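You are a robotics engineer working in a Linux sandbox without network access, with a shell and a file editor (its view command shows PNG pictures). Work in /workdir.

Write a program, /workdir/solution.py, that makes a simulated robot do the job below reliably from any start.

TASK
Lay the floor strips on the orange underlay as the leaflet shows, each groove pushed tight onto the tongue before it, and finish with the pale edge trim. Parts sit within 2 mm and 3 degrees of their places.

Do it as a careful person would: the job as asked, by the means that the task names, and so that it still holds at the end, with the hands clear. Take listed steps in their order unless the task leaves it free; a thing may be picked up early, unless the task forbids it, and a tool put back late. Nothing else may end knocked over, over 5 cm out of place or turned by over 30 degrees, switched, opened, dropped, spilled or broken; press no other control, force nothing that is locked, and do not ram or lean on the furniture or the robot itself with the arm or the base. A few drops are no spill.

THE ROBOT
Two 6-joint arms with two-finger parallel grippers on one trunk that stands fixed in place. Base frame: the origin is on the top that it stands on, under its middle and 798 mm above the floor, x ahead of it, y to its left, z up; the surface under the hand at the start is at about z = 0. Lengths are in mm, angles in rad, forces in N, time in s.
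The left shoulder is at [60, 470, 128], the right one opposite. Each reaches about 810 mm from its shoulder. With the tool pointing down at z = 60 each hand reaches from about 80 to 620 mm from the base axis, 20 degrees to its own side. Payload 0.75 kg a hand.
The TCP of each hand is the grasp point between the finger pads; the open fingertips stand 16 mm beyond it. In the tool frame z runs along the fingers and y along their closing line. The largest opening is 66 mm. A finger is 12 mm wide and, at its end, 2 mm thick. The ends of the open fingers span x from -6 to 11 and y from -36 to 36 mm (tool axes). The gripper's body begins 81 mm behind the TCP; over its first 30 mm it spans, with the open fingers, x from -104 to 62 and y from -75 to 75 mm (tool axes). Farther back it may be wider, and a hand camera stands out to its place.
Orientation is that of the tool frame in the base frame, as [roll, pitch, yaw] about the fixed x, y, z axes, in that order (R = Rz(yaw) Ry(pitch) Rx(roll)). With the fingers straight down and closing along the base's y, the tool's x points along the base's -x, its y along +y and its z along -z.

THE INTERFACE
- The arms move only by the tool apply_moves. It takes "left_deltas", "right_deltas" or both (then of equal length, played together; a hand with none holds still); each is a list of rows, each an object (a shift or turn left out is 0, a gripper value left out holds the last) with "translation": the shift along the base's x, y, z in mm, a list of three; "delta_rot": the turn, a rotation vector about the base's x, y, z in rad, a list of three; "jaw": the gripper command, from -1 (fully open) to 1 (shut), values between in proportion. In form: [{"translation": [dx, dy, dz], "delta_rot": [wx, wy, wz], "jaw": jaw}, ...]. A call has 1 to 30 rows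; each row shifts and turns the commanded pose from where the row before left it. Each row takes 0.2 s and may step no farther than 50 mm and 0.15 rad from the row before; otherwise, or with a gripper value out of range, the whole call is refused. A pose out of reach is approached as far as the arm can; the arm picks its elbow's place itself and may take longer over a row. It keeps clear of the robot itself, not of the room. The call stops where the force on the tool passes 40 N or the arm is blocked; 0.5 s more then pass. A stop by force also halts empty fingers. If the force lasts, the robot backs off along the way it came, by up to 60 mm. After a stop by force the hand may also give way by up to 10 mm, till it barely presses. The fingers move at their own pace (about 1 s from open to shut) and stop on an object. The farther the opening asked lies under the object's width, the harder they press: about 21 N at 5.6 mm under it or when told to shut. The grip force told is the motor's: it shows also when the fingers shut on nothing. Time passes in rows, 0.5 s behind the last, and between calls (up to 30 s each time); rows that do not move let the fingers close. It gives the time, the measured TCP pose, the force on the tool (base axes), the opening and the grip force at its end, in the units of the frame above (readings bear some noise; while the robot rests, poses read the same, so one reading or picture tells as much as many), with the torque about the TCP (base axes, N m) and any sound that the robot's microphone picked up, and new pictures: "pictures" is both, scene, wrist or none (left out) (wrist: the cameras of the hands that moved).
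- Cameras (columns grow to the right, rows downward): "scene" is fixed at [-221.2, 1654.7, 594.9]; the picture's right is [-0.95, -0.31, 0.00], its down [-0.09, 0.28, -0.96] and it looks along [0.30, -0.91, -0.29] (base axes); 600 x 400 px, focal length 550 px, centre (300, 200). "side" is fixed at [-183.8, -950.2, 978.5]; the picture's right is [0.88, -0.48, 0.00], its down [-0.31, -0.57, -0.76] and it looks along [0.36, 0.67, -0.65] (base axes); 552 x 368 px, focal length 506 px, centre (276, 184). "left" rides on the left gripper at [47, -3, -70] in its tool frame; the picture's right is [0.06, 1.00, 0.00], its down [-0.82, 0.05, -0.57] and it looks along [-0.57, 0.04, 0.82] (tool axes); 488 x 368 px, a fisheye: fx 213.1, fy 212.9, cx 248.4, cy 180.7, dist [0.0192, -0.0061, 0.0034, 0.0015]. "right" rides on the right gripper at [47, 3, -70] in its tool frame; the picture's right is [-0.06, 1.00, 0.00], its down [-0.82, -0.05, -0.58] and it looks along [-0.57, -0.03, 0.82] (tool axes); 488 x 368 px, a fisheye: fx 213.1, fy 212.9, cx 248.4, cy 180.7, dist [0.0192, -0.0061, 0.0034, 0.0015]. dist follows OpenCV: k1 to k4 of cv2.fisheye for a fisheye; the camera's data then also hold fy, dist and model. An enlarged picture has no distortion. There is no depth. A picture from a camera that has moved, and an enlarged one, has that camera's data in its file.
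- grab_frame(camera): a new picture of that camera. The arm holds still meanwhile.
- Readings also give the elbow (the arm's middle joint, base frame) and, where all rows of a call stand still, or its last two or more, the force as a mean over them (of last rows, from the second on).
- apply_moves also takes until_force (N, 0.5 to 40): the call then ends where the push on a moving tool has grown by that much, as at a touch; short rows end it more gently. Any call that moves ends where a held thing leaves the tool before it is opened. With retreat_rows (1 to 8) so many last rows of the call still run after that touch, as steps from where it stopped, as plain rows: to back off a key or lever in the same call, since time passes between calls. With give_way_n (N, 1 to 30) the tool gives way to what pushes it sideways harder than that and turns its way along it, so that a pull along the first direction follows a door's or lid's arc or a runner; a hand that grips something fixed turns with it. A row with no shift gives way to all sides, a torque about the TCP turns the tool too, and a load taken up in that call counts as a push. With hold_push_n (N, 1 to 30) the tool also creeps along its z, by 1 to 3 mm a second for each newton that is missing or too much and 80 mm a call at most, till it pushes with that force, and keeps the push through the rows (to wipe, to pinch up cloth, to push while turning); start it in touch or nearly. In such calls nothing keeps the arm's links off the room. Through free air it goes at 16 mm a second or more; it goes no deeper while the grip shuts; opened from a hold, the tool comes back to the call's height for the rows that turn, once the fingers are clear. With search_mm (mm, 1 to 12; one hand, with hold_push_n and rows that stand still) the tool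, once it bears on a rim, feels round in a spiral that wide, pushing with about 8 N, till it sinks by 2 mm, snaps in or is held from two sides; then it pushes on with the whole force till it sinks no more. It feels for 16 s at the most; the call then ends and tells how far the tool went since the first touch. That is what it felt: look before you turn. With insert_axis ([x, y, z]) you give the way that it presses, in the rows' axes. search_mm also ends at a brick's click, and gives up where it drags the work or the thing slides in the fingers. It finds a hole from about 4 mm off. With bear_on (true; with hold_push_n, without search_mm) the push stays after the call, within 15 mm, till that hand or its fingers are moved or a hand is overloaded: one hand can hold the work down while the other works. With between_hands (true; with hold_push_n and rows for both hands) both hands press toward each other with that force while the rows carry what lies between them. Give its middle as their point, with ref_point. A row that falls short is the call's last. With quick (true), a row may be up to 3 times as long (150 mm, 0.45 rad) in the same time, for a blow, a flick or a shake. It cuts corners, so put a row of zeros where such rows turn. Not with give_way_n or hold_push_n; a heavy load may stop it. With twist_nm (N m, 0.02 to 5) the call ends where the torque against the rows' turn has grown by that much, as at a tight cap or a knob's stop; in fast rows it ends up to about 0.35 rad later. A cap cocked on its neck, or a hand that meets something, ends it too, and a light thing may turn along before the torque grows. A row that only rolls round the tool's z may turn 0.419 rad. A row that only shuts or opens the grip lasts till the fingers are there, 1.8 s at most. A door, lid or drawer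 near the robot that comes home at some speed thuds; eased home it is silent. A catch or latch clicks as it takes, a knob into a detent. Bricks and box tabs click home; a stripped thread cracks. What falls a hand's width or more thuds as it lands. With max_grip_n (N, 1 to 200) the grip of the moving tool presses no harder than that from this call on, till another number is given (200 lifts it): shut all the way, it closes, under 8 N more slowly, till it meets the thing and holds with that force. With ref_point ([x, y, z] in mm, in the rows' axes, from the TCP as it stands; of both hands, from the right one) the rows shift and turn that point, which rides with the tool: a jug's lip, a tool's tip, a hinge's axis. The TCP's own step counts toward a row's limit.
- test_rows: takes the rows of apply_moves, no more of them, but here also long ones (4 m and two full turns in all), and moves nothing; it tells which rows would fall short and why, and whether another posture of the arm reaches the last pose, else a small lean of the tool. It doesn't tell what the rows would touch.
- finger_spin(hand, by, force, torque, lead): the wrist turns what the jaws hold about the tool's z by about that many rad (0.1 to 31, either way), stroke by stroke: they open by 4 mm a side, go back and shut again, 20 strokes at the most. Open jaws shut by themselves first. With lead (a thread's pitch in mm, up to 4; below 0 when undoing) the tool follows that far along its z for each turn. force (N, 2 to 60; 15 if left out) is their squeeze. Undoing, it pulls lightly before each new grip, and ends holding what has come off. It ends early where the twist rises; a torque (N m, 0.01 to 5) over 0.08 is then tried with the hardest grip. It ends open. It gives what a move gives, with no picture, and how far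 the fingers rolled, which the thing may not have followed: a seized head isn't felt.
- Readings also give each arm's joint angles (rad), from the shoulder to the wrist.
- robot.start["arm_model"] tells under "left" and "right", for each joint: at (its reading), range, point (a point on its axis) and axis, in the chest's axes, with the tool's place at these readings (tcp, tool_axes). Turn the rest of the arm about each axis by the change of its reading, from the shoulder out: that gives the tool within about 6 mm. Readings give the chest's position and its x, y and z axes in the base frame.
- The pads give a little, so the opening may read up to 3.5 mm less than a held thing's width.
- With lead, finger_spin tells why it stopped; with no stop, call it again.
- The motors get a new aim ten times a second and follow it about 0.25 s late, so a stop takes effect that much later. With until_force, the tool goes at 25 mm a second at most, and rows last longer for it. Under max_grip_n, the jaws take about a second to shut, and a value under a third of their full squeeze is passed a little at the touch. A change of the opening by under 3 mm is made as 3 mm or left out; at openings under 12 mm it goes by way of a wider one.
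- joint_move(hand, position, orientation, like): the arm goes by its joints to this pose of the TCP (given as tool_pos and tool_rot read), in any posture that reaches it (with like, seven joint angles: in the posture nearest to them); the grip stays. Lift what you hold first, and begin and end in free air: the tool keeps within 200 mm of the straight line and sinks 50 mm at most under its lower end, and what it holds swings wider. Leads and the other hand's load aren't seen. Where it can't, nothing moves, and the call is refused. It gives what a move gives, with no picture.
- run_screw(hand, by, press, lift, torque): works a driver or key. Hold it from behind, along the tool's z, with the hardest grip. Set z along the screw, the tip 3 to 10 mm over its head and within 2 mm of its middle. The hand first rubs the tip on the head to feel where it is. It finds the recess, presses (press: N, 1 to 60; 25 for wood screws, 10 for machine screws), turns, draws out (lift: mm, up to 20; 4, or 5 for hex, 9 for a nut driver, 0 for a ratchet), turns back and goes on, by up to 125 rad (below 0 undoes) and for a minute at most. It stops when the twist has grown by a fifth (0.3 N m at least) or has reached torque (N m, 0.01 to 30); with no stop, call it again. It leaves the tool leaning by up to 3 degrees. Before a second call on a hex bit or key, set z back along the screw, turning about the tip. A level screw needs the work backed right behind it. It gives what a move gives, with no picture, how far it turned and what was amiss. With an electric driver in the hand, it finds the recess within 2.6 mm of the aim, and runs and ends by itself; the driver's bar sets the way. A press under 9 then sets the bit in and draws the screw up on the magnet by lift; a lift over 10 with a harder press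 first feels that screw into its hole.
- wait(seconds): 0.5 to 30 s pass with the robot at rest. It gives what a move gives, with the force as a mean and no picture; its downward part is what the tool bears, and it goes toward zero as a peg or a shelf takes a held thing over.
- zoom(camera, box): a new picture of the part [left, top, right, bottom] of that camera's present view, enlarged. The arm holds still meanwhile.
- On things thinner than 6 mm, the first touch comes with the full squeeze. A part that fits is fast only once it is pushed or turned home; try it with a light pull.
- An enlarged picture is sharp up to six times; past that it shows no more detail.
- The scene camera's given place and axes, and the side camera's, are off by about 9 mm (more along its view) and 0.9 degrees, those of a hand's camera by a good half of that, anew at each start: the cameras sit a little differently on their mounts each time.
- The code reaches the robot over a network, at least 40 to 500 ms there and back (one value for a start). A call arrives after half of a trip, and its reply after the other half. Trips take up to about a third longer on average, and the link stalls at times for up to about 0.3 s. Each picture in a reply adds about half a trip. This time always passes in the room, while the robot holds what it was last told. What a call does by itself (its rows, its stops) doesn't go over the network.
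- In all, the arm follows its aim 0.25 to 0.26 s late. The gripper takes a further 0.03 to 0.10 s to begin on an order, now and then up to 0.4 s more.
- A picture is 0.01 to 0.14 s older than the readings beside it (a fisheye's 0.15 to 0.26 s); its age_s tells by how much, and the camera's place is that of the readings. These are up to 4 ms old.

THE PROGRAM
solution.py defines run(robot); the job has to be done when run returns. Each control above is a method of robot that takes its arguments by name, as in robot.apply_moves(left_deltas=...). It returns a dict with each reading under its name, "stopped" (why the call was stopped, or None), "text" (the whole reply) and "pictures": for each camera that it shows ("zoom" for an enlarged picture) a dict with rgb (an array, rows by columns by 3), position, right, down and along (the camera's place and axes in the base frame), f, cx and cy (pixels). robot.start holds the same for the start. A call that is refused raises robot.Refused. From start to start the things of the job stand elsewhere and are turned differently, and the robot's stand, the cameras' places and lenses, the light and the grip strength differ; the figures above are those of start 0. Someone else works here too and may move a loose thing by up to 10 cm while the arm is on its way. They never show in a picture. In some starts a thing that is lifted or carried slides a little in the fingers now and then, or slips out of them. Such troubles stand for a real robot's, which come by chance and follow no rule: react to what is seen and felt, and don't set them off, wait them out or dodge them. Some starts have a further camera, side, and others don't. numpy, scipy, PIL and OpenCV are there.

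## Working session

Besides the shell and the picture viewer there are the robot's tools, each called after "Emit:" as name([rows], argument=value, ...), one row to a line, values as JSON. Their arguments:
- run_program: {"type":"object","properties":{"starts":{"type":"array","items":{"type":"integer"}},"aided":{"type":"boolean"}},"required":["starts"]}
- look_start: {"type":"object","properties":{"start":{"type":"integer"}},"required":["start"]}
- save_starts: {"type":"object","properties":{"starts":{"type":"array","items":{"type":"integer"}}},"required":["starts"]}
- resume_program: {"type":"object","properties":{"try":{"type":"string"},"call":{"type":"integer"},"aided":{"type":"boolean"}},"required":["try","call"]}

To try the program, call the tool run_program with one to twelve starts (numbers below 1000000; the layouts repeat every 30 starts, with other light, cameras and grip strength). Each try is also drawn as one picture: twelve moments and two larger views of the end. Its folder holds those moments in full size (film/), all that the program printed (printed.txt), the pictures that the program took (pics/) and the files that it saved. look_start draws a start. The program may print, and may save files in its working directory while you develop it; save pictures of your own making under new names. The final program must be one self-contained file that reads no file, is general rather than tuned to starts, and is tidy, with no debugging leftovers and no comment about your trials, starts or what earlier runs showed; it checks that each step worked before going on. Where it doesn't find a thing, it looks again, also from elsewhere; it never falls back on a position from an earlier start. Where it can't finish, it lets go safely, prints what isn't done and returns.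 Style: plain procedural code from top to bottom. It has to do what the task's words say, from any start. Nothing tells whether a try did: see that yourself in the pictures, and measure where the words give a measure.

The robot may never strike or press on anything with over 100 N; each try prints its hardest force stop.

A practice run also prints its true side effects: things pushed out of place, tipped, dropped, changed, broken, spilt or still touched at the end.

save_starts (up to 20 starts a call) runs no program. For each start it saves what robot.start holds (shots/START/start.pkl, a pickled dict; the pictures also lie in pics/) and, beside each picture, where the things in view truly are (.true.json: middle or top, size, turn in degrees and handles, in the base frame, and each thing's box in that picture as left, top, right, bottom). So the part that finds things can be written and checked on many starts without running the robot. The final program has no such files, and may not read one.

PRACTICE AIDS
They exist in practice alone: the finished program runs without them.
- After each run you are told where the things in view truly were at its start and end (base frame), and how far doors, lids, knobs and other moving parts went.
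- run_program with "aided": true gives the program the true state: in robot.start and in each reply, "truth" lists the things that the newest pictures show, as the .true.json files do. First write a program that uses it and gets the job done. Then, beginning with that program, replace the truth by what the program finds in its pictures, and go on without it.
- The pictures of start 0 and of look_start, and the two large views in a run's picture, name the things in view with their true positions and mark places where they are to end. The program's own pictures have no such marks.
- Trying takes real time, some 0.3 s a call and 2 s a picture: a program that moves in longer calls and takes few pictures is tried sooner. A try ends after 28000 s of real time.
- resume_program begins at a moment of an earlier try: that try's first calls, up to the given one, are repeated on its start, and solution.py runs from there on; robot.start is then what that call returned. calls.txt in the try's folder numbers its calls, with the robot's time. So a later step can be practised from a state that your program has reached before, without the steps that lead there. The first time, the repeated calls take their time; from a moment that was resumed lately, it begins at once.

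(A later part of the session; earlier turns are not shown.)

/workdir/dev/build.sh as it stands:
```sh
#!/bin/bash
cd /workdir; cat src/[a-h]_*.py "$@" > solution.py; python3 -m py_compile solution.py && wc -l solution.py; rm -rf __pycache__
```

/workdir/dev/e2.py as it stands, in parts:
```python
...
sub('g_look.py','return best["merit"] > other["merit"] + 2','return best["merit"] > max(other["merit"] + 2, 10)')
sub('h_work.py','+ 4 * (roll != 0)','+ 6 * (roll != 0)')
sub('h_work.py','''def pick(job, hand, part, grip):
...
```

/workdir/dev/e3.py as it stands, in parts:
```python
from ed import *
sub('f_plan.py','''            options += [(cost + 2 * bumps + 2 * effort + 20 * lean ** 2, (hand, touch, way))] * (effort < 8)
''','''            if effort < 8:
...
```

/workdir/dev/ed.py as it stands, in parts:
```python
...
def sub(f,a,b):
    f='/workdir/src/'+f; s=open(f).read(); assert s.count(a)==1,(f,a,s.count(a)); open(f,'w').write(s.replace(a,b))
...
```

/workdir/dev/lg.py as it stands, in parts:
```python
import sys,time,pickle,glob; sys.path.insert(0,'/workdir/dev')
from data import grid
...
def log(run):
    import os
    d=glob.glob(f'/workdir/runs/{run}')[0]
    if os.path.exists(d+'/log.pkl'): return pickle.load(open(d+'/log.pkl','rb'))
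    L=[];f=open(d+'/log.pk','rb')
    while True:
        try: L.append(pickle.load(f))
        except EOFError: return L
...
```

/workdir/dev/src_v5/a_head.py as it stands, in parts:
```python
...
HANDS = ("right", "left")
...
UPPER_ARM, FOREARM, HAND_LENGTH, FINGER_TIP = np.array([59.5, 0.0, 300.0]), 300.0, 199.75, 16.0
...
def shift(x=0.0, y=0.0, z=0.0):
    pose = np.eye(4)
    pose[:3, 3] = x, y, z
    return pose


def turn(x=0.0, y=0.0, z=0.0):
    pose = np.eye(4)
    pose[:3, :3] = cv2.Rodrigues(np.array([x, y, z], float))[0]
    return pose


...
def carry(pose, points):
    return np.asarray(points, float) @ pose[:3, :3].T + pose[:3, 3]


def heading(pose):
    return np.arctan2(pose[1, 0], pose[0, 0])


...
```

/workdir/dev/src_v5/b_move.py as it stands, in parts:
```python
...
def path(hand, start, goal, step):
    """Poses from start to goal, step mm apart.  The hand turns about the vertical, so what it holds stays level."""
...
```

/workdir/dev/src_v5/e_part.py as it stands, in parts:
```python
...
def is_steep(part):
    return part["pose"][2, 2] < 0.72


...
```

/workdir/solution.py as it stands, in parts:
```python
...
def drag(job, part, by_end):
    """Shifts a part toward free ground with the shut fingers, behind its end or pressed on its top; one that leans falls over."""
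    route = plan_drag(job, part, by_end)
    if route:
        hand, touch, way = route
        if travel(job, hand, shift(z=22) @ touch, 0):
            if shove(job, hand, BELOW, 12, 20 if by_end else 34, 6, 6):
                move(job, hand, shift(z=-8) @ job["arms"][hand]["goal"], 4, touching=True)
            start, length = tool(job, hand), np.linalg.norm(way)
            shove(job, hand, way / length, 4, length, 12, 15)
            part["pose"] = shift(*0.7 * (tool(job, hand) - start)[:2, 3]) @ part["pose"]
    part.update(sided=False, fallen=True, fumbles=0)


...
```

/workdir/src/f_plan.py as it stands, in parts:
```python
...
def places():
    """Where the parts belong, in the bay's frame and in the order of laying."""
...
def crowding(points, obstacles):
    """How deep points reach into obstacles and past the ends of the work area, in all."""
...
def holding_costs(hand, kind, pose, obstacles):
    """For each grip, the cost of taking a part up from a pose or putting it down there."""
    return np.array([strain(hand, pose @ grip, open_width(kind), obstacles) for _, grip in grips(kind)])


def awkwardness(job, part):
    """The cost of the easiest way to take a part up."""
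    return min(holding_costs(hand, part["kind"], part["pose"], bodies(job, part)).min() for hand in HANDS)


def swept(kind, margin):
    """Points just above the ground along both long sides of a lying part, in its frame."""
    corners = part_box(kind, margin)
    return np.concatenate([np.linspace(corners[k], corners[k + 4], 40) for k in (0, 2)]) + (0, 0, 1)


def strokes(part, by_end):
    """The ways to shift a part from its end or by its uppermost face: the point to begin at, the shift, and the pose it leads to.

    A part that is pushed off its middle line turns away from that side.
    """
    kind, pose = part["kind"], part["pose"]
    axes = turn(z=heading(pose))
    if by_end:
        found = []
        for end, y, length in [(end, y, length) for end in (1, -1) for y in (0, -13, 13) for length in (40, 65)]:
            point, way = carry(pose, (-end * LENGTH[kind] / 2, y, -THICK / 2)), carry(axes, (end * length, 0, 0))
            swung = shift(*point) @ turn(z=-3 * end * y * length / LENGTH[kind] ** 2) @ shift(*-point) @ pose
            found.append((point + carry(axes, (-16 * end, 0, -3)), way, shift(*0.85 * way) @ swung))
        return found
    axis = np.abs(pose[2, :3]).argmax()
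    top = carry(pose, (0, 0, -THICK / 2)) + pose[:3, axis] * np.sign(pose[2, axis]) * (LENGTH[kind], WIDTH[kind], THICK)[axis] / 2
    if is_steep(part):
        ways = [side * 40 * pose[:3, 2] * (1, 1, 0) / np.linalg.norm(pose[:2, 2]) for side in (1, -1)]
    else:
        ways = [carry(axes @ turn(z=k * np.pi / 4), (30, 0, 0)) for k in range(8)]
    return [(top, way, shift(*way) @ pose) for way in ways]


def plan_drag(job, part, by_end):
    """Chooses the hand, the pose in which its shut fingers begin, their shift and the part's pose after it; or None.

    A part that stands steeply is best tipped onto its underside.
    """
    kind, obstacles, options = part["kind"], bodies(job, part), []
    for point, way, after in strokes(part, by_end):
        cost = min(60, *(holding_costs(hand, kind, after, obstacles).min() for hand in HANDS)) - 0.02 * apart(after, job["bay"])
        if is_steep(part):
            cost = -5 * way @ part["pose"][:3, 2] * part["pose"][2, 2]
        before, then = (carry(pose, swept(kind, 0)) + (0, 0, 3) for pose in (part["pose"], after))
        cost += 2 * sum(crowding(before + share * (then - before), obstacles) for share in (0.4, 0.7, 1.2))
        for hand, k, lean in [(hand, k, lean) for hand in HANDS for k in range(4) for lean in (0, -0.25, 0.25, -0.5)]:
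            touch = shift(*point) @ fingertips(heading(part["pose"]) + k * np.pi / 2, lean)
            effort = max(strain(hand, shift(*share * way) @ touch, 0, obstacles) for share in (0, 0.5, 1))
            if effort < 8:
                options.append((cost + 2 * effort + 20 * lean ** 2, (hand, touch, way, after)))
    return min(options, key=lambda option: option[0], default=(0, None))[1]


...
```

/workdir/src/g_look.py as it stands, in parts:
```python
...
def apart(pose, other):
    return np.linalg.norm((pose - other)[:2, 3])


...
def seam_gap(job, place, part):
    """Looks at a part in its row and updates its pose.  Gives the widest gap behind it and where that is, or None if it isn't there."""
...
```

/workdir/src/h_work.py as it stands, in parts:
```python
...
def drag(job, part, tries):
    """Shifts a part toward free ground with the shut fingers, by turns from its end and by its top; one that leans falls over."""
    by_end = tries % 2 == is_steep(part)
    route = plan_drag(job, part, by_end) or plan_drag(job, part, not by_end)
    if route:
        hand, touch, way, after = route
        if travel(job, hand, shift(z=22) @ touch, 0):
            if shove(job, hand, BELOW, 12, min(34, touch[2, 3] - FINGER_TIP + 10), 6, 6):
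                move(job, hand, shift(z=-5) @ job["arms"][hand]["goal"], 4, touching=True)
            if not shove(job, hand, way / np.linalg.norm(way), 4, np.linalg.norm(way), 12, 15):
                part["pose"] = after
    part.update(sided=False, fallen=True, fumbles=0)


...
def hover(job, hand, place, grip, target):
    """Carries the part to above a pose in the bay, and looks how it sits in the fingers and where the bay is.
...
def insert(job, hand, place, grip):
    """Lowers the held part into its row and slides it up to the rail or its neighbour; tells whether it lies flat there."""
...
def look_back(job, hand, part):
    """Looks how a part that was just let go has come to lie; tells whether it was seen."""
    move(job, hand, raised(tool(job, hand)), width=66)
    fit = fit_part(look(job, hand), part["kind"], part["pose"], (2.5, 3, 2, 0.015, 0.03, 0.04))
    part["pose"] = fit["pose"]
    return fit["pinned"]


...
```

```bash
cd /workdir; cat > /tmp/e4.py <<'EOF'
import sys; sys.path.insert(0,'/workdir/dev')
from ed import *
sub('h_work.py','''    route = plan_drag(job, part, by_end) or plan_drag(job, part, not by_end)
''','''    route = plan_drag(job, part, by_end)
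''')
sub('h_work.py','''min(34, touch[2, 3] - FINGER_TIP + 10), 6, 6)''','''20 if by_end else 34, 6, 6)''')
sub('f_plan.py','''        cost = min(60, *(holding_costs(hand, kind, after, obstacles).min() for hand in HANDS)) - 0.02 * apart(after, job["bay"])
        if is_steep(part):
            cost = -5 * way @ part["pose"][:3, 2] * part["pose"][2, 2]
        before, then = (carry(pose, swept(kind, 0)) + (0, 0, 3) for pose in (part["pose"], after))
        cost += 2 * sum(crowding(before + share * (then - before), obstacles) for share in (0.4, 0.7, 1.2))
''','''        if is_steep(part):
            cost = -5 * way @ part["pose"][:3, 2] * part["pose"][2, 2]
        else:
            cost = min(60, *(holding_costs(hand, kind, after, obstacles).min() for hand in HANDS))
        before, then = (carry(pose, swept(kind, 0)) + (0, 0, 3) for pose in (part["pose"], after))
        cost += 2 * sum(crowding(before + share * (then - before), obstacles) for share in (0.4, 0.7, 1.2)) - 0.02 * apart(after, job["bay"])
''')
EOF
python3 /tmp/e4.py; cat > /tmp/t1.py <<'EOF'
exec(open('/workdir/dev/lg.py').read())
L=[e for e in log('029_start341')]
e=L[0]; job={'bay':e['bay'],'laid':places()[:7],'loose':[p for p in e['loose'] if p['pose'][1,3]>170 or p['pose'][1,3]<0]}
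for kind,pose in [('short',shift(339.8,127.3,25.5)@turn(z=.07)),('short',shift(325,127,37)@turn(z=.07)@turn(x=-.87)),('long',shift(325,130,24)@turn(z=.07)),('long',shift(478,-30,24)@turn(z=1.64)),('long',shift(300,-195,24)@turn(z=.07)),('short',shift(300,-130,47)@turn(z=.07)),('long',shift(93,-48,15)@turn(z=-1.3))]:
    p={'kind':kind,'pose':pose}
    for be in (True,False):
        t=time.time(); r=plan_drag(job,p,be)
        print(kind,pose[:3,3],'awk %.0f'%awkwardness(job,p),be, r and (r[0],r[1][:3,3],r[1][:3,2],r[2],r[3][:3,3],np.degrees(heading(r[3])).round(),'awk %.0f'%awkwardness(job,dict(p,pose=r[3]))),'%.1fs'%(time.time()-t))
EOF
python3 -W ignore /tmp/t1.py
```

```text
short [339.8 127.3  25.5] awk 27 True ('left', array([391.31, 121.85,  31.49]), array([ 0.02, -0.25, -0.97]), array([-64.84,  -4.55,   0.  ]), array([294.58, 139.78,  25.5 ]), np.float64(-26.0), 'awk 6') 0.5s
short [339.8 127.3  25.5] awk 27 False ('left', array([339.8, 127.3,  41.5]), array([ 0.,  0., -1.]), array([-22.64,  19.68,   0.  ]), array([317.16, 146.98,  25.5 ]), np.float64(4.0), 'awk 13') 0.3s
short [325. 127.  37.] awk 13 True ('left', array([376.86, 116.49,  55.1 ]), array([-0.,  0., -1.]), array([-64.84,  -4.55,   0.  ]), array([280.34, 139.37,  37.  ]), np.float64(-26.0), 'awk 6') 0.3s
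short [325. 127.  37.] awk 13 False ('left', array([326.14, 110.76,  65.85]), array([ 0.02, -0.25, -0.97]), array([-2.8, 39.9,  0. ]), array([322.2, 166.9,  37. ]), np.float64(4.0), 'awk 5') 0.1s
long [325. 130.  24.] awk 27 True ('left', array([411.7 , 123.05,  29.5 ]), array([-0.,  0., -1.]), array([-64.84,  -4.55,   0.  ]), array([271.52, 135.19,  24.  ]), np.float64(-3.0), 'awk 15') 0.5s
long [325. 130.  24.] awk 27 False ('left', array([325., 130.,  40.]), array([ 0.,  0., -1.]), array([-2.1 , 29.93,  0.  ]), array([322.9 , 159.93,  24.  ]), np.float64(4.0), 'awk 1') 0.3s
long [478. -30.  24.] awk 12 True ('right', array([ 467.03, -116.97,   29.99]), array([ 0.25,  0.02, -0.97]), array([-4.49, 64.84,  0.  ]), array([483.23,  23.48,  24.  ]), np.float64(87.0), 'awk 0') 0.2s
long [478. -30.  24.] awk 12 False ('right', array([474.05, -30.27,  40.49]), array([ 0.25,  0.02, -0.97]), array([ 22.63, -19.7 ,   0.  ]), array([500.63, -49.7 ,  24.  ]), np.float64(94.0), 'awk 0') 0.1s
long [ 300. -195.   24.] awk 8 True ('right', array([ 213.3 , -188.05,   29.5 ]), array([ 0.,  0., -1.]), array([39.9,  2.8,  0. ]), array([ 333.05, -198.22,   24.  ]), np.float64(-1.0), 'awk 1') 0.4s
long [ 300. -195.   24.] awk 8 False ('right', array([ 300., -195.,   40.]), array([ 0.,  0., -1.]), array([ 22.64, -19.68,   0.  ]), array([ 322.64, -214.68,   24.  ]), np.float64(4.0), 'awk 0') 0.3s
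short [ 300. -130.   47.] awk 0 True ('right', array([ 248.22, -120.6 ,   52.5 ]), array([ 0.,  0., -1.]), array([64.84,  4.55,  0.  ]), array([ 345.22, -142.48,   47.  ]), np.float64(-26.0), 'awk 0') 0.5s
short [ 300. -130.   47.] awk 0 False ('right', array([ 300., -130.,   63.]), array([ 0.,  0., -1.]), array([  2.1 , -29.93,   0.  ]), array([ 302.1 , -159.93,   47.  ]), np.float64(4.0), 'awk 0') 0.3s
long [ 93. -48.  15.] awk inf True None 0.1s
long [ 93. -48.  15.] awk inf False None 0.1s
```

```bash
cd /workdir; dev/build.sh dev/hook_log.py dev/hook_stress.py
```

```text
1753 solution.py
```

Emit:
run_program(starts=[341,334,338,330,352,355,357,362,366,369,372,374], aided=true)

```text
start 341: the program ran to its end; ended at 2331 s after 1155 calls; force stops 0; side effects: none; picture: runs/030_start341/film.png
truly, at the start (base frame, mm): sample bay middle [291.0, -36.0, 36.0], turned 4.0 degrees; long floor strip middle [290.0, -243.0, 17.0], turned -92.0 degrees; long floor strip middle [290.0, -323.0, 17.0], turned -88.0 degrees; short floor strip middle [295.0, 282.0, 17.0], turned -92.0 degrees; long floor strip middle [335.0, -462.0, 16.0], turned -162.0 degrees; short floor strip middle [435.0, 423.0, 13.0], turned -172.0 degrees; long floor strip middle [460.0, -243.0, 17.0], turned -88.0 degrees; long floor strip middle [460.0, -323.0, 17.0], turned -92.0 degrees; short floor strip middle [322.0, 414.0, 13.0], turned -101.0 degrees; long floor strip middle [478.0, -418.0, 17.0], turned 99.0 degrees; short floor strip middle [468.0, 288.0, 17.0], turned 150.0 degrees; pale edge trim middle [365.0, 175.0, 17.0], turned -90.0 degrees; grey work board middle [495.0, -30.0, 5.0], turned -90.0 degrees; leaflet middle [684.0, -30.0,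 142.0], turned -90.0 degrees
truly, at the end (base frame, mm): sample bay middle [291.0, -36.0, 36.0], turned 4.0 degrees; long floor strip middle [355.0, 36.0, 40.0], turned 94.0 degrees; long floor strip middle [417.0, -199.0, 28.0], turned 113.0 degrees; short floor strip middle [196.0, 530.0, 8.0], turned 8.0 degrees; long floor strip middle [363.0, -54.0, 40.0], turned 94.0 degrees; short floor strip middle [184.0, -21.0, 40.0], turned 94.0 degrees; long floor strip middle [222.0, -64.0, 40.0], turned 94.0 degrees; long floor strip middle [216.0, 26.0, 40.0], turned 94.0 degrees; short floor strip middle [393.0, -7.0, 40.0], turned 94.0 degrees; long floor strip middle [289.0, -14.0, 40.0], turned 94.0 degrees; short floor strip middle [64.0, 112.0, 8.0], turned 92.0 degrees; pale edge trim middle [365.0, 175.0, 17.0], turned -90.0 degrees
Not done: the short part of row 4 is not in its place.
Not done: the long part of row 4 is not in its place.
Not done: the short part of row 4 is not in its place.
Not done: the trim part of row 5 is not in its place.

start 334: the program ran to its end; ended at 3846 s after 2784 calls; force stops 2, the hardest at 50 N; side effects: none; picture: runs/030_start334/film.png
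truly, at the start (base frame, mm): sample bay middle [375.0, -10.0, 36.0], turned -5.0 degrees; long floor strip middle [290.0, -243.0, 17.0], turned -92.0 degrees; long floor strip middle [290.0, -323.0, 17.0], turned -89.0 degrees; short floor strip middle [295.0, 257.0, 17.0], turned -92.0 degrees; long floor strip middle [292.0, -463.0, 16.0], turned 171.0 degrees; short floor strip middle [478.0, 392.0, 17.0], turned -27.0 degrees; long floor strip middle [460.0, -243.0, 17.0], turned -89.0 degrees; long floor strip middle [460.0, -323.0, 17.0], turned -92.0 degrees; short floor strip middle [493.0, 243.0, 17.0], turned 58.0 degrees; long floor strip middle [485.0, -470.0, 15.0], turned 47.0 degrees; short floor strip middle [371.0, 434.0, 9.0], turned 116.0 degrees; pale edge trim middle [365.0, 175.0, 17.0], turned -90.0 degrees; grey work board middle [495.0, -30.0, 5.0], turned -90.0 degrees; leaflet middle [684.0, -30.0, 142.0], turned -90.0 degrees
truly, at the end (base frame, mm): sample bay middle [375.0, -9.0, 36.0], turned -5.0 degrees; long floor strip middle [376.0, 14.0, 40.0], turned 85.0 degrees; long floor strip middle [303.0, -26.0, 40.0], turned 86.0 degrees; short floor strip middle [482.0, 5.0, 40.0], turned 85.0 degrees; long floor strip middle [368.0, -77.0, 40.0], turned 85.0 degrees; short floor strip middle [474.0, -84.0, 40.0], turned 85.0 degrees; long floor strip middle [449.0, 53.0, 40.0], turned 85.0 degrees; long floor strip middle [310.0, 64.0, 40.0], turned 85.0 degrees; short floor strip middle [272.0, 22.0, 40.0], turned 85.0 degrees; long floor strip middle [443.0, -37.0, 40.0], turned 85.0 degrees; short floor strip middle [264.0, -69.0, 40.0], turned 85.0 degrees; pale edge trim middle [172.0, 73.0, 8.0], turned 177.0 degrees
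Not done: the trim part of row 5 is not in its place.

start 338: the program ran to its end; ended at 2917 s after 1251 calls; force stops 0; side effects: none; picture: runs/030_start338/film.png
truly, at the start (base frame, mm): sample bay middle [285.0, -24.0, 36.0], turned -5.0 degrees; long floor strip middle [290.0, -243.0, 17.0], turned -92.0 degrees; long floor strip middle [290.0, -323.0, 17.0], turned -89.0 degrees; short floor strip middle [295.0, 257.0, 17.0], turned -92.0 degrees; long floor strip middle [286.0, -454.0, 17.0], turned 152.0 degrees; short floor strip middle [337.0, 416.0, 13.0], turned -100.0 degrees; long floor strip middle [460.0, -243.0, 17.0], turned -89.0 degrees; long floor strip middle [460.0, -323.0, 17.0], turned -92.0 degrees; short floor strip middle [436.0, 252.0, 17.0], turned 176.0 degrees; long floor strip middle [516.0, -456.0, 17.0], turned -138.0 degrees; short floor strip middle [519.0, 245.0, 17.0], turned -136.0 degrees; pale edge trim middle [365.0, 175.0, 17.0], turned -90.0 degrees; grey work board middle [495.0, -30.0, 5.0], turned -90.0 degrees; leaflet middle [684.0, -30.0, 142.0], turned -90.0 degrees
truly, at the end (base frame, mm): sample bay middle [285.0, -23.0, 36.0], turned -5.0 degrees; long floor strip middle [212.0, -39.0, 40.0], turned 85.0 degrees; long floor strip middle [360.0, 38.0, 40.0], turned 85.0 degrees; short floor strip middle [181.0, 9.0, 40.0], turned 85.0 degrees; long floor strip middle [352.0, -52.0, 40.0], turned 85.0 degrees; short floor strip middle [390.0, -10.0, 40.0], turned 85.0 degrees; long floor strip middle [286.0, 0.0, 40.0], turned 85.0 degrees; long floor strip middle [220.0, 51.0, 40.0], turned 85.0 degrees; short floor strip middle [228.0, 148.0, 34.0], turned 175.0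 degrees; long floor strip middle [278.0, -90.0, 40.0], turned 85.0 degrees; short floor strip middle [173.0, -84.0, 40.0], turned 85.0 degrees; pale edge trim middle [366.0, 186.0, 17.0], turned -94.0 degrees
Not done: the short part of row 4 is not in its place.
Not done: the trim part of row 5 is not in its place.

start 330: the program ran to its end; ended at 2108 s after 1398 calls; force stops 0; side effects: none; picture: runs/030_start330/film.png
truly, at the start (base frame, mm): sample bay middle [318.0, 24.0, 36.0], turned -82.0 degrees; long floor strip middle [290.0, -193.0, 17.0], turned -92.0 degrees; long floor strip middle [290.0, -273.0, 17.0], turned -89.0 degrees; short floor strip middle [298.0, 507.0, 8.0], turned 92.0 degrees; long floor strip middle [290.0, -353.0, 17.0], turned -89.0 degrees; short floor strip middle [304.0, 321.0, 17.0], turned 117.0 degrees; long floor strip middle [460.0, -193.0, 17.0], turned -89.0 degrees; long floor strip middle [460.0, -273.0, 17.0], turned -92.0 degrees; short floor strip middle [463.0, 335.0, 17.0], turned -3.0 degrees; long floor strip middle [457.0, -396.0, 17.0], turned 38.0 degrees; short floor strip middle [418.0, 433.0, 17.0], turned 87.0 degrees; pale edge trim middle [365.0, 225.0, 17.0], turned -90.0 degrees; grey work board middle [495.0, 20.0, 5.0], turned -90.0 degrees; leaflet middle [684.0, 20.0, 142.0], turned -90.0 degrees
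truly, at the end (base frame, mm): sample bay middle [319.0, 25.0, 36.0], turned -82.0 degrees; long floor strip middle [527.0, -54.0, 17.0], turned -172.0 degrees; long floor strip middle [341.0, 29.0, 40.0], turned 8.0 degrees; short floor strip middle [237.0, 119.0, 40.0], turned 8.0 degrees; long floor strip middle [307.0, -46.0, 40.0], turned 8.0 degrees; short floor strip middle [176.0, -48.0, 26.0], turned -82.0 degrees; long floor strip middle [396.0, -33.0, 40.0], turned 8.0 degrees; long floor strip middle [286.0, 92.0, 40.0], turned 8.0 degrees; short floor strip middle [325.0, 133.0, 40.0], turned 8.0 degrees; long floor strip middle [375.0, 105.0, 40.0], turned 8.0 degrees; short floor strip middle [357.0, -76.0, 40.0], turned 8.0 degrees; pale edge trim middle [365.0, 225.0, 17.0], turned -90.0 degrees
Not done: the long part of row 4 is not in its place.
Not done: the short part of row 4 is not in its place.
Not done: the trim part of row 5 is not in its place.

start 352: the program ran to its end; ended at 2038 s after 1356 calls; force stops 1, the hardest at 40 N; side effects: none; picture: runs/030_start352/film.png
truly, at the start (base frame, mm): sample bay middle [350.0, -30.0, 36.0], turned -90.0 degrees; long floor strip middle [290.0, -243.0, 17.0], turned -92.0 degrees; long floor strip middle [290.0, -323.0, 17.0], turned -89.0 degrees; short floor strip middle [295.0, 257.0, 17.0], turned -92.0 degrees; long floor strip middle [317.0, -424.0, 17.0], turned 82.0 degrees; short floor strip middle [285.0, 424.0, 13.0], turned 167.0 degrees; long floor strip middle [460.0, -243.0, 17.0], turned -89.0 degrees; long floor strip middle [460.0, -323.0, 17.0], turned -92.0 degrees; short floor strip middle [481.0, 240.0, 17.0], turned -12.0 degrees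; long floor strip middle [492.0, -455.0, 17.0], turned -55.0 degrees; short floor strip middle [439.0, 342.0, 17.0], turned 168.0 degrees; pale edge trim middle [365.0, 175.0, 17.0], turned -90.0 degrees; grey work board middle [495.0, -30.0, 5.0], turned -90.0 degrees; leaflet middle [684.0, -30.0, 142.0], turned -90.0 degrees
truly, at the end (base frame, mm): sample bay middle [351.0, -30.0, 36.0], turned -90.0 degrees; long floor strip middle [328.0, -99.0, 40.0], turned 0.0 degrees; long floor strip middle [418.0, 41.0, 40.0], turned 0.0 degrees; short floor strip middle [373.0, 76.0, 40.0], turned 0.0 degrees; long floor strip middle [328.0, 41.0, 40.0], turned 0.0 degrees; short floor strip middle [283.0, 76.0, 40.0], turned 0.0 degrees; long floor strip middle [283.0, -29.0, 40.0], turned 0.0 degrees; long floor strip middle [418.0, -99.0, 40.0], turned 0.0 degrees; short floor strip middle [373.0, -136.0, 40.0], turned 0.0 degrees; long floor strip middle [373.0, -29.0, 40.0], turned 0.0 degrees; short floor strip middle [283.0, -134.0, 40.0], turned 0.0 degrees; pale edge trim middle [249.0, -31.0, 40.0], turned 0.0 degrees

start 355: the program ran to its end; ended at 1900 s after 1302 calls; force stops 0; side effects: none; picture: runs/030_start355/film.png
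truly, at the start (base frame, mm): sample bay middle [350.0, -30.0, 36.0], turned -90.0 degrees; long floor strip middle [290.0, -243.0, 17.0], turned -92.0 degrees; long floor strip middle [290.0, -323.0, 17.0], turned -89.0 degrees; short floor strip middle [505.0, 234.0, 17.0], turned -78.0 degrees; long floor strip middle [303.0, -430.0, 17.0], turned -63.0 degrees; short floor strip middle [322.0, 404.0, 16.0], turned 2.0 degrees; long floor strip middle [460.0, -243.0, 17.0], turned -89.0 degrees; long floor strip middle [460.0, -323.0, 17.0], turned -92.0 degrees; short floor strip middle [306.0, 279.0, 17.0], turned 145.0 degrees; long floor strip middle [499.0, -450.0, 17.0], turned 151.0 degrees; short floor strip middle [399.0, 376.0, 17.0], turned 88.0 degrees; pale edge trim middle [365.0, 175.0, 17.0], turned -90.0 degrees; grey work board middle [495.0, -30.0, 5.0], turned -90.0 degrees; leaflet middle [684.0, -30.0, 142.0], turned -90.0 degrees
truly, at the end (base frame, mm): sample bay middle [352.0, -30.0, 36.0], turned -90.0 degrees; long floor strip middle [284.0, -29.0, 40.0], turned 0.0 degrees; long floor strip middle [329.0, 41.0, 40.0], turned 0.0 degrees; short floor strip middle [374.0, -134.0, 40.0], turned 0.0 degrees; long floor strip middle [329.0, -99.0, 40.0], turned 0.0 degrees; short floor strip middle [285.0, 76.0, 40.0], turned 0.0 degrees; long floor strip middle [419.0, 41.0, 40.0], turned 0.0 degrees; long floor strip middle [419.0, -99.0, 40.0], turned 0.0 degrees; short floor strip middle [375.0, 76.0, 40.0], turned 0.0 degrees; long floor strip middle [374.0, -29.0, 40.0], turned 0.0 degrees; short floor strip middle [284.0, -136.0, 40.0], turned 0.0 degrees; pale edge trim middle [250.0, -30.0, 40.0], turned 0.0 degrees

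start 357: the program ran to its end; ended at 2226 s after 1231 calls; force stops 0; side effects: none; picture: runs/030_start357/film.png
truly, at the start (base frame, mm): sample bay middle [306.0, -29.0, 36.0], turned 165.0 degrees; long floor strip middle [290.0, -243.0, 17.0], turned -92.0 degrees; long floor strip middle [290.0, -323.0, 17.0], turned -89.0 degrees; short floor strip middle [288.0, 289.0, 17.0], turned -116.0 degrees; long floor strip middle [267.0, -455.0, 17.0], turned 36.0 degrees; short floor strip middle [456.0, 352.0, 17.0], turned -108.0 degrees; long floor strip middle [460.0, -243.0, 17.0], turned -89.0 degrees; long floor strip middle [460.0, -323.0, 17.0], turned -92.0 degrees; short floor strip middle [393.0, 259.0, 17.0], turned 133.0 degrees; long floor strip middle [556.0, -432.0, 17.0], turned -179.0 degrees; short floor strip middle [351.0, 411.0, 14.0], turned -75.0 degrees; pale edge trim middle [365.0, 175.0, 17.0], turned -90.0 degrees; grey work board middle [495.0, -30.0, 5.0], turned -90.0 degrees; leaflet middle [684.0, -30.0, 142.0], turned -90.0 degrees
truly, at the end (base frame, mm): sample bay middle [306.0, -29.0, 36.0], turned 165.0 degrees; long floor strip middle [325.0, 35.0, 40.0], turned -105.0 degrees; long floor strip middle [357.0, -113.0, 40.0], turned -105.0 degrees; short floor strip middle [306.0, 138.0, 17.0], turned -98.0 degrees; long floor strip middle [380.0, -26.0, 40.0], turned -105.0 degrees; short floor strip middle [426.0, 8.0, 40.0], turned -105.0 degrees; long floor strip middle [245.0, 10.0, 40.0], turned -105.0 degrees; long floor strip middle [221.0, -76.0, 40.0], turned -105.0 degrees; short floor strip middle [403.0, -79.0, 40.0], turned -105.0 degrees; long floor strip middle [301.0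, -51.0, 40.0], turned -105.0 degrees; short floor strip middle [200.0, -24.0, 40.0], turned -105.0 degrees; pale edge trim middle [365.0, 176.0, 17.0], turned -90.0 degrees
Not done: the short part of row 4 is not in its place.
Not done: the trim part of row 5 is not in its place.

start 362: the program ran to its end; ended at 1902 s after 1166 calls; force stops 0; side effects: none; picture: runs/030_start362/film.png
truly, at the start (base frame, mm): sample bay middle [350.0, -30.0, 36.0], turned -90.0 degrees; long floor strip middle [290.0, -243.0, 17.0], turned -92.0 degrees; long floor strip middle [290.0, -323.0, 17.0], turned -89.0 degrees; short floor strip middle [326.0, 257.0, 17.0], turned 56.0 degrees; long floor strip middle [278.0, -462.0, 16.0], turned 5.0 degrees; short floor strip middle [470.0, 248.0, 17.0], turned -70.0 degrees; long floor strip middle [460.0, -243.0, 17.0], turned -89.0 degrees; long floor strip middle [460.0, -323.0, 17.0], turned -92.0 degrees; short floor strip middle [446.0, 424.0, 13.0], turned 105.0 degrees; long floor strip middle [528.0, -472.0, 14.0], turned -97.0 degrees; short floor strip middle [285.0, 390.0, 17.0], turned -38.0 degrees; pale edge trim middle [365.0, 175.0, 17.0], turned -90.0 degrees; grey work board middle [495.0, -30.0, 5.0], turned -90.0 degrees; leaflet middle [684.0, -30.0, 142.0], turned -90.0 degrees
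truly, at the end (base frame, mm): sample bay middle [351.0, -29.0, 36.0], turned -90.0 degrees; long floor strip middle [329.0, 42.0, 40.0], turned 0.0 degrees; long floor strip middle [374.0, -28.0, 40.0], turned 0.0 degrees; short floor strip middle [374.0, 76.0, 40.0], turned 0.0 degrees; long floor strip middle [329.0, -99.0, 40.0], turned 0.0 degrees; short floor strip middle [284.0, 77.0, 40.0], turned 0.0 degrees; long floor strip middle [419.0, -98.0, 40.0], turned 0.0 degrees; long floor strip middle [419.0, 41.0, 40.0], turned 0.0 degrees; short floor strip middle [374.0, -133.0, 40.0], turned 0.0 degrees; long floor strip middle [284.0, -28.0, 40.0], turned 0.0 degrees; short floor strip middle [284.0, -135.0, 40.0], turned 0.0 degrees; pale edge trim middle [250.0, -29.0, 40.0], turned 0.0 degrees

start 366: the program ran to its end; ended at 2911 s after 1571 calls; force stops 0; side effects: none; picture: runs/030_start366/film.png
truly, at the start (base frame, mm): sample bay middle [350.0, -30.0, 36.0], turned -90.0 degrees; long floor strip middle [290.0, -243.0, 17.0], turned -92.0 degrees; long floor strip middle [290.0, -323.0, 17.0], turned -89.0 degrees; short floor strip middle [295.0, 257.0, 17.0], turned -92.0 degrees; long floor strip middle [344.0, -427.0, 17.0], turned 48.0 degrees; short floor strip middle [345.0, 429.0, 12.0], turned -80.0 degrees; long floor strip middle [460.0, -243.0, 17.0], turned -89.0 degrees; long floor strip middle [460.0, -323.0, 17.0], turned -92.0 degrees; short floor strip middle [500.0, 256.0, 17.0], turned 116.0 degrees; long floor strip middle [482.0, -460.0, 17.0], turned 11.0 degrees; short floor strip middle [465.0, 391.0, 17.0], turned -161.0 degrees; pale edge trim middle [365.0, 175.0, 17.0],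 turned -90.0 degrees; grey work board middle [495.0, -30.0, 5.0], turned -90.0 degrees; leaflet middle [684.0, -30.0, 142.0], turned -90.0 degrees
truly, at the end (base frame, mm): sample bay middle [351.0, -29.0, 36.0], turned -90.0 degrees; long floor strip middle [284.0, -28.0, 40.0], turned 0.0 degrees; long floor strip middle [329.0, -98.0, 40.0], turned 0.0 degrees; short floor strip middle [374.0, -135.0, 40.0], turned 0.0 degrees; long floor strip middle [419.0, -99.0, 40.0], turned 0.0 degrees; short floor strip middle [284.0, 77.0, 40.0], turned 0.0 degrees; long floor strip middle [419.0, 41.0, 40.0], turned 0.0 degrees; long floor strip middle [374.0, -30.0, 40.0], turned 0.0 degrees; short floor strip middle [374.0, 77.0, 40.0], turned 0.0 degrees; long floor strip middle [329.0, 42.0, 40.0], turned 0.0 degrees; short floor strip middle [284.0, -133.0, 40.0], turned 0.0 degrees; pale edge trim middle [250.0, -28.0, 40.0], turned 0.0 degrees

start 369: the program ran to its end; ended at 1342 s after 855 calls; force stops 0; side effects: none; picture: runs/030_start369/film.png
truly, at the start (base frame, mm): sample bay middle [293.0, -58.0, 36.0], turned -179.0 degrees; long floor strip middle [290.0, -243.0, 17.0], turned -92.0 degrees; long floor strip middle [290.0, -323.0, 17.0], turned -89.0 degrees; short floor strip middle [496.0, 256.0, 17.0], turned 41.0 degrees; long floor strip middle [290.0, -403.0, 17.0], turned -89.0 degrees; short floor strip middle [424.0, 397.0, 17.0], turned 24.0 degrees; long floor strip middle [460.0, -243.0, 17.0], turned -89.0 degrees; long floor strip middle [558.0, -354.0, 17.0], turned 99.0 degrees; short floor strip middle [325.0, 421.0, 13.0], turned 79.0 degrees; long floor strip middle [453.0, -462.0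, 16.0], turned -113.0 degrees; short floor strip middle [395.0, 264.0, 17.0], turned -137.0 degrees; pale edge trim middle [365.0, 175.0, 17.0], turned -90.0 degrees; grey work board middle [495.0, -30.0, 5.0], turned -90.0 degrees; leaflet middle [684.0, -30.0, 142.0], turned -90.0 degrees
truly, at the end (base frame, mm): sample bay middle [293.0, -58.0, 36.0], turned -178.0 degrees; long floor strip middle [295.0, -80.0, 40.0], turned -88.0 degrees; long floor strip middle [226.0, -127.0, 40.0], turned -88.0 degrees; short floor strip middle [400.0, -77.0, 40.0], turned -88.0 degrees; long floor strip middle [293.0, 10.0, 40.0], turned -88.0 degrees; short floor strip middle [190.0, -83.0, 40.0], turned -88.0 degrees; long floor strip middle [366.0, -123.0, 40.0], turned -88.0 degrees; long floor strip middle [364.0, -33.0, 40.0], turned -88.0 degrees; short floor strip middle [187.0, 7.0, 40.0], turned -88.0 degrees; long floor strip middle [223.0, -37.0, 40.0], turned -88.0 degrees; short floor strip middle [398.0, 13.0, 40.0], turned -88.0 degrees; pale edge trim middle [292.0, 44.0, 40.0], turned -88.0 degrees

start 372: the program ran to its end; ended at 1688 s after 1043 calls; force stops 0; side effects: none; picture: runs/030_start372/film.png
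truly, at the start (base frame, mm): sample bay middle [351.0, 20.0, 36.0], turned -90.0 degrees; long floor strip middle [290.0, -193.0, 17.0], turned -92.0 degrees; long floor strip middle [290.0, -273.0, 17.0], turned -89.0 degrees; short floor strip middle [295.0, 307.0, 17.0], turned -92.0 degrees; long floor strip middle [272.0, -425.0, 15.0], turned 128.0 degrees; short floor strip middle [306.0, 427.0, 17.0], turned -1.0 degrees; long floor strip middle [460.0, -193.0, 17.0], turned -89.0 degrees; long floor strip middle [460.0, -273.0, 17.0], turned -92.0 degrees; short floor strip middle [507.0, 329.0, 17.0], turned 10.0 degrees; long floor strip middle [483.0, -394.0, 17.0], turned 89.0 degrees; short floor strip middle [444.0, 461.0, 15.0], turned 132.0 degrees; pale edge trim middle [321.0, 217.0, 17.0], turned 88.0 degrees; grey work board middle [495.0, 20.0, 5.0], turned -90.0 degrees; leaflet middle [684.0, 20.0, 142.0], turned -90.0 degrees
truly, at the end (base frame, mm): sample bay middle [351.0, 20.0, 36.0], turned -90.0 degrees; long floor strip middle [329.0, -49.0, 40.0], turned 0.0 degrees; long floor strip middle [419.0, 91.0, 40.0], turned 0.0 degrees; short floor strip middle [284.0, -84.0, 40.0], turned 0.0 degrees; long floor strip middle [284.0, 21.0, 40.0], turned 0.0 degrees; short floor strip middle [374.0, -85.0, 40.0], turned 0.0 degrees; long floor strip middle [374.0, 21.0, 40.0], turned 0.0 degrees; long floor strip middle [419.0, -49.0, 40.0], turned 0.0 degrees; short floor strip middle [374.0, 126.0, 40.0], turned 0.0 degrees; long floor strip middle [329.0, 91.0, 40.0], turned 0.0 degrees; short floor strip middle [284.0, 126.0, 40.0], turned 0.0 degrees; pale edge trim middle [250.0, 20.0, 40.0], turned 0.0 degrees

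start 374: the program ran to its end; ended at 1555 s after 1176 calls; force stops 0; side effects: none; picture: runs/030_start374/film.png
truly, at the start (base frame, mm): sample bay middle [350.0, -30.0, 36.0], turned -90.0 degrees; long floor strip middle [290.0, -243.0, 17.0], turned -92.0 degrees; long floor strip middle [290.0, -323.0, 17.0], turned -89.0 degrees; short floor strip middle [335.0, 248.0, 17.0], turned -44.0 degrees; long floor strip middle [290.0, -403.0, 17.0], turned -89.0 degrees; short floor strip middle [313.0, 350.0, 17.0], turned 156.0 degrees; long floor strip middle [460.0, -243.0, 17.0], turned -89.0 degrees; long floor strip middle [460.0, -323.0, 17.0], turned -92.0 degrees; short floor strip middle [437.0, 253.0, 17.0], turned -15.0 degrees; long floor strip middle [459.0, -453.0, 17.0], turned 40.0 degrees; short floor strip middle [482.0, 435.0, 12.0], turned -46.0 degrees; pale edge trim middle [365.0, 175.0, 17.0], turned -90.0 degrees; grey work board middle [495.0, -30.0, 5.0], turned -90.0 degrees; leaflet middle [684.0, -30.0, 142.0], turned -90.0 degrees
truly, at the end (base frame, mm): sample bay middle [351.0, -29.0, 36.0], turned -90.0 degrees; long floor strip middle [256.0, -39.0, 40.0], turned -4.0 degrees; long floor strip middle [290.0, -323.0, 17.0], turned -89.0 degrees; short floor strip middle [374.0, 77.0, 40.0], turned 0.0 degrees; long floor strip middle [290.0, -403.0, 17.0], turned -89.0 degrees; short floor strip middle [313.0, 350.0, 17.0], turned 156.0 degrees; long floor strip middle [419.0, -98.0, 40.0], turned 0.0 degrees; long floor strip middle [373.0, -28.0, 40.0], turned 0.0 degrees; short floor strip middle [437.0, 253.0, 17.0], turned -15.0 degrees; long floor strip middle [419.0, 42.0,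 40.0], turned 0.0 degrees; short floor strip middle [482.0, 435.0, 12.0], turned -46.0 degrees; pale edge trim middle [368.0, 174.0, 17.0], turned -90.0 degrees
Not done: the long part of row 2 is not in its place.
Not done: the short part of row 2 is not in its place.
Not done: the long part of row 3 is not in its place.
Not done: the long part of row 3 is not in its place.
Not done: the short part of row 4 is not in its place.
Not done: the long part of row 4 is not in its place.
Not done: the short part of row 4 is not in its place.
Not done: the trim part of row 5 is not in its place.
```

```bash
cd /workdir; cat > dev/ev.sh <<'EOF'
#!/bin/bash
# ev.sh RUN N : events after the last laid part
f=/workdir/runs/$1/out.txt
n=$(grep -n "^t[0-9]* lay .*True" $f | tail -1 | cut -d: -f1)
tail -n +$n $f | grep -E "EVENT|FOUND|LOST|turn_over|plan_drag|STOP|pick .*None|insert.*False|hover.*None|seam_gap.*None|look_back.*False|END|plan .*None|lay |loose|push_home| rest " | cut -c1-175 | head -${2:-24}
EOF
chmod +x dev/ev.sh; for s in 341 338 330; do echo == $s; dev/ev.sh 030_start$s 24; done
```

```text
== 341
t1483 lay {long [70.0 -20.5 15.0 y0]} -> True #817 v168 cpu8
t1511    loose t0.58(360,177,22) l0.52(414,-193,25)
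t1550    loose t0.85(358,178,25) s0.85(191,532,17) s0.55(172,378,36) l0.52(414,-193,25)
t1568   plan_drag {short [192.5 532.9 15.6 y-81] s1.00} True -> None #843 v180 cpu0
t1598    FOUND [192.1 532.9   7.9] tilt 1  awk 999 | true [196.0, 530.0, 8.0] y-82 tilt 0
t1598   plan_drag {short [192.2 533.0 15.4 y-82] s1.00} False -> None #858 v187 cpu0
t1627    FOUND [192.3 532.7   8.4] tilt 0  awk 999 | true [196.0, 530.0, 8.0] y-82 tilt 0
t1627   plan_drag {short [192.4 532.8 15.9 y-81] s1.00} True -> None #873 v194 cpu0
t1676    LOST [173.  378.4  29.3] tilt 1  awk 0 | true [196.0, 530.0, 8.0] y-82 tilt 0
t1707    FOUND [192.2 533.    8. ] tilt 0  awk 999 | true [196.0, 530.0, 8.0] y-82 tilt 0
t1707   plan_drag {short [192.3 533.1 15.5 y-82] s1.00} False -> None #908 v210 cpu0
t1736    FOUND [192.2 532.8   8.2] tilt 1  awk 999 | true [196.0, 530.0, 8.0] y-82 tilt 0
t1736   plan_drag {short [192.2 532.9 15.7 y-82] s1.00} True -> None #923 v217 cpu0
t1790    loose s1.00(192,532,15) t0.85(358,178,25) l0.62(420,-191,25)
t1822    FOUND [192.2 533.    8.1] tilt 1  awk 999 | true [196.0, 530.0, 8.0] y-82 tilt 0
t1822   plan_drag {short [192.3 533.1 15.6 y-82] s1.00} False -> None #952 v231 cpu0
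t1851    FOUND [192.  532.9   8.1] tilt 1  awk 999 | true [196.0, 530.0, 8.0] y-82 tilt 0
t1851   plan_drag {short [192.2 533.0 15.6 y-82] s1.00} True -> None #967 v238 cpu0
t1908    loose t0.87(360,178,24) s0.80(191,533,16) l0.62(420,-191,25) s0.61(60,117,19)
t1983    LOST [ 60.4 116.   10.9] tilt 2  awk 12 | true [64.0, 112.0, 8.0] y2 tilt 0
t1999   plan_drag {short [193.0 533.4 16.1 y-81] s1.00} False -> None #1016 v259 cpu0
t2029    FOUND [192.3 532.9   7.9] tilt 0  awk 999 | true [196.0, 530.0, 8.0] y-82 tilt 0
t2029   plan_drag {short [192.3 532.9 15.4 y-82] s1.00} True -> None #1031 v266 cpu0
t2054    loose s1.00(192,532,15) t0.87(360,178,24) l0.57(417,-193,28)
== 338
t1572 lay {long [0.0 -65.5 15.0 y0]} -> True #862 v189 cpu8
t1601    loose t0.80(372,185,31)
t1642    loose t0.85(373,191,24) s0.59(223,151,21)
t1718    LOST [234.4 153.   35.2] tilt 33  awk 0 | true [228.0, 148.0, 34.0] y85 tilt 147
t1785    LOST [186.   11.1  36. ] tilt 1  awk 13 | true [181.0, 9.0, 40.0] y-5 tilt 0
t1841    loose t0.85(373,191,24)
t1900    loose t0.79(372,189,22)
t1932    loose t0.79(372,189,22)
t1962    loose t0.52(420,188,23)
t2001    loose t0.52(420,188,23)
t2045    loose t0.84(372,191,23) s0.64(225,151,24) s0.56(177,380,21)
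t2131    LOST [234.6 152.8  34.6] tilt 32  awk 0 | true [228.0, 148.0, 34.0] y85 tilt 147
t2199    LOST [187.3  14.3  39. ] tilt 0  awk 13 | true [181.0, 9.0, 40.0] y-5 tilt 0
t2265    LOST [177.3 380.9  13.6] tilt 1  awk 0 | true [228.0, 148.0, 34.0] y85 tilt 147
t2318    loose t0.84(372,191,23)
t2376    loose t0.85(371,190,28)
t2406    loose t0.85(371,190,28)
t2434    loose t0.52(422,191,29)
t2476    loose t0.52(422,191,29)
t2520    loose t0.85(373,191,23) s0.53(175,396,23) s0.51(232,155,37)
t2610    LOST [233.8 152.9  33.3] tilt 31  awk 0 | true [228.0, 148.0, 34.0] y85 tilt 147
t2706    LOST [179.6 -83.   35.8] tilt 1  awk 11 | true [173.0, -84.0, 40.0] y-5 tilt 0
t2759    LOST [175.6 396.2  15.9] tilt 0  awk 999 | true [228.0, 148.0, 34.0] y85 tilt 147
t2815    loose t0.86(371,189,22) l0.68(328,119,57)
== 330
t1451 lay {short [-105.0 -65.5 15.0 y0]} -> True #1123 v206 cpu35
t1456    FOUND [515.4 -54.1  18.6] tilt 1 flipped awk 0 | true [527.0, -54.0, 17.0] y-262 tilt 180
t1456  plan {long [515.6 -53.9 26.0 y98] s1.00} {long [0.0 -65.5 15.0 y0]} -> (right [-36.7 -2.5 2.2 y180] None) #1127 v208 cpu0
t1460  pick right {long [515.6 -53.9 26.0 y98] s1.00} [-36.7 -2.5 2.2 y180] 0.35 -> None #1130 v209 cpu0
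t1491  pick right {long [515.8 -55.3 25.7 y98] s1.00} [-6.7 -2.5 2.2 y180] 0.15 -> None #1143 v215 cpu0
t1509  pick right {long [515.8 -54.5 25.8 y98] s1.00} [-6.7 -2.5 2.2 y180] 0.15 -> None #1152 v219 cpu0
t1550  pick right {long [516.0 -54.6 25.0 y98] s1.00} [-6.7 -2.5 2.2 y180] 0.15 -> None #1173 v229 cpu0
t1568  pick right {long [515.8 -55.2 25.6 y98] s1.00} [-6.7 -2.5 2.2 y180] 0.15 -> None #1182 v233 cpu0
t1604    loose l0.86(516,-54,25) t0.51(339,224,21)
t1620    FOUND [515.7 -54.8  17.9] tilt 0 flipped awk 0 | true [527.0, -54.0, 17.0] y-262 tilt 180
t1620  plan {long [515.8 -54.7 25.4 y98] s1.00} {long [0.0 -65.5 15.0 y0]} -> (right [-34.7 -2.5 2.5 y180] None) #1198 v241 cpu0
t1624  pick right {long [515.8 -54.7 25.4 y98] s1.00} [-34.7 -2.5 2.5 y180] 0.15 -> None #1201 v242 cpu0
t1642  pick right {long [515.7 -55.0 26.3 y98] s1.00} [-6.7 -2.5 2.2 y180] 0.15 -> None #1210 v246 cpu0
t1679    loose l1.00(515,-54,26) t0.76(355,226,27)
t1697  pick right {long [515.6 -54.4 26.1 y98] s1.00} [-6.7 -2.5 2.2 y180] 0.15 -> None #1231 v255 cpu0
t1710    FOUND [515.3 -54.8  18.5] tilt 1 flipped awk 0 | true [527.0, -54.0, 17.0] y-262 tilt 180
t1710  plan {long [515.5 -54.8 26.0 y98] s1.00} {long [0.0 -65.5 15.0 y0]} -> (right [-34.7 -2.5 2.5 y180] None) #1237 v258 cpu0
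t1715  pick right {long [515.5 -54.8 26.0 y98] s1.00} [-34.7 -2.5 2.5 y180] 0.15 -> None #1240 v259 cpu0
t1765    loose l0.81(517,-56,24) t0.76(355,226,27) s0.54(167,-59,38)
t1810  pick right {long [515.6 -54.7 25.8 y98] s1.00} [-6.7 -2.5 2.2 y180] 0.15 -> None #1275 v276 cpu0
t1841  pick right {long [515.4 -54.9 25.6 y98] s1.00} [-6.7 -2.5 2.2 y180] 0.15 -> None #1288 v282 cpu0
t1893    loose l1.00(515,-54,25) t0.82(356,225,25) s0.54(167,-59,38)
t1912  pick right {long [515.5 -53.7 25.0 y98] s1.00} [-6.7 -2.5 2.2 y180] 0.15 -> None #1313 v293 cpu0
t1931  pick right {long [515.5 -55.0 25.8 y98] s1.00} [-6.7 -2.5 2.2 y180] 0.15 -> None #1322 v297 cpu0
```

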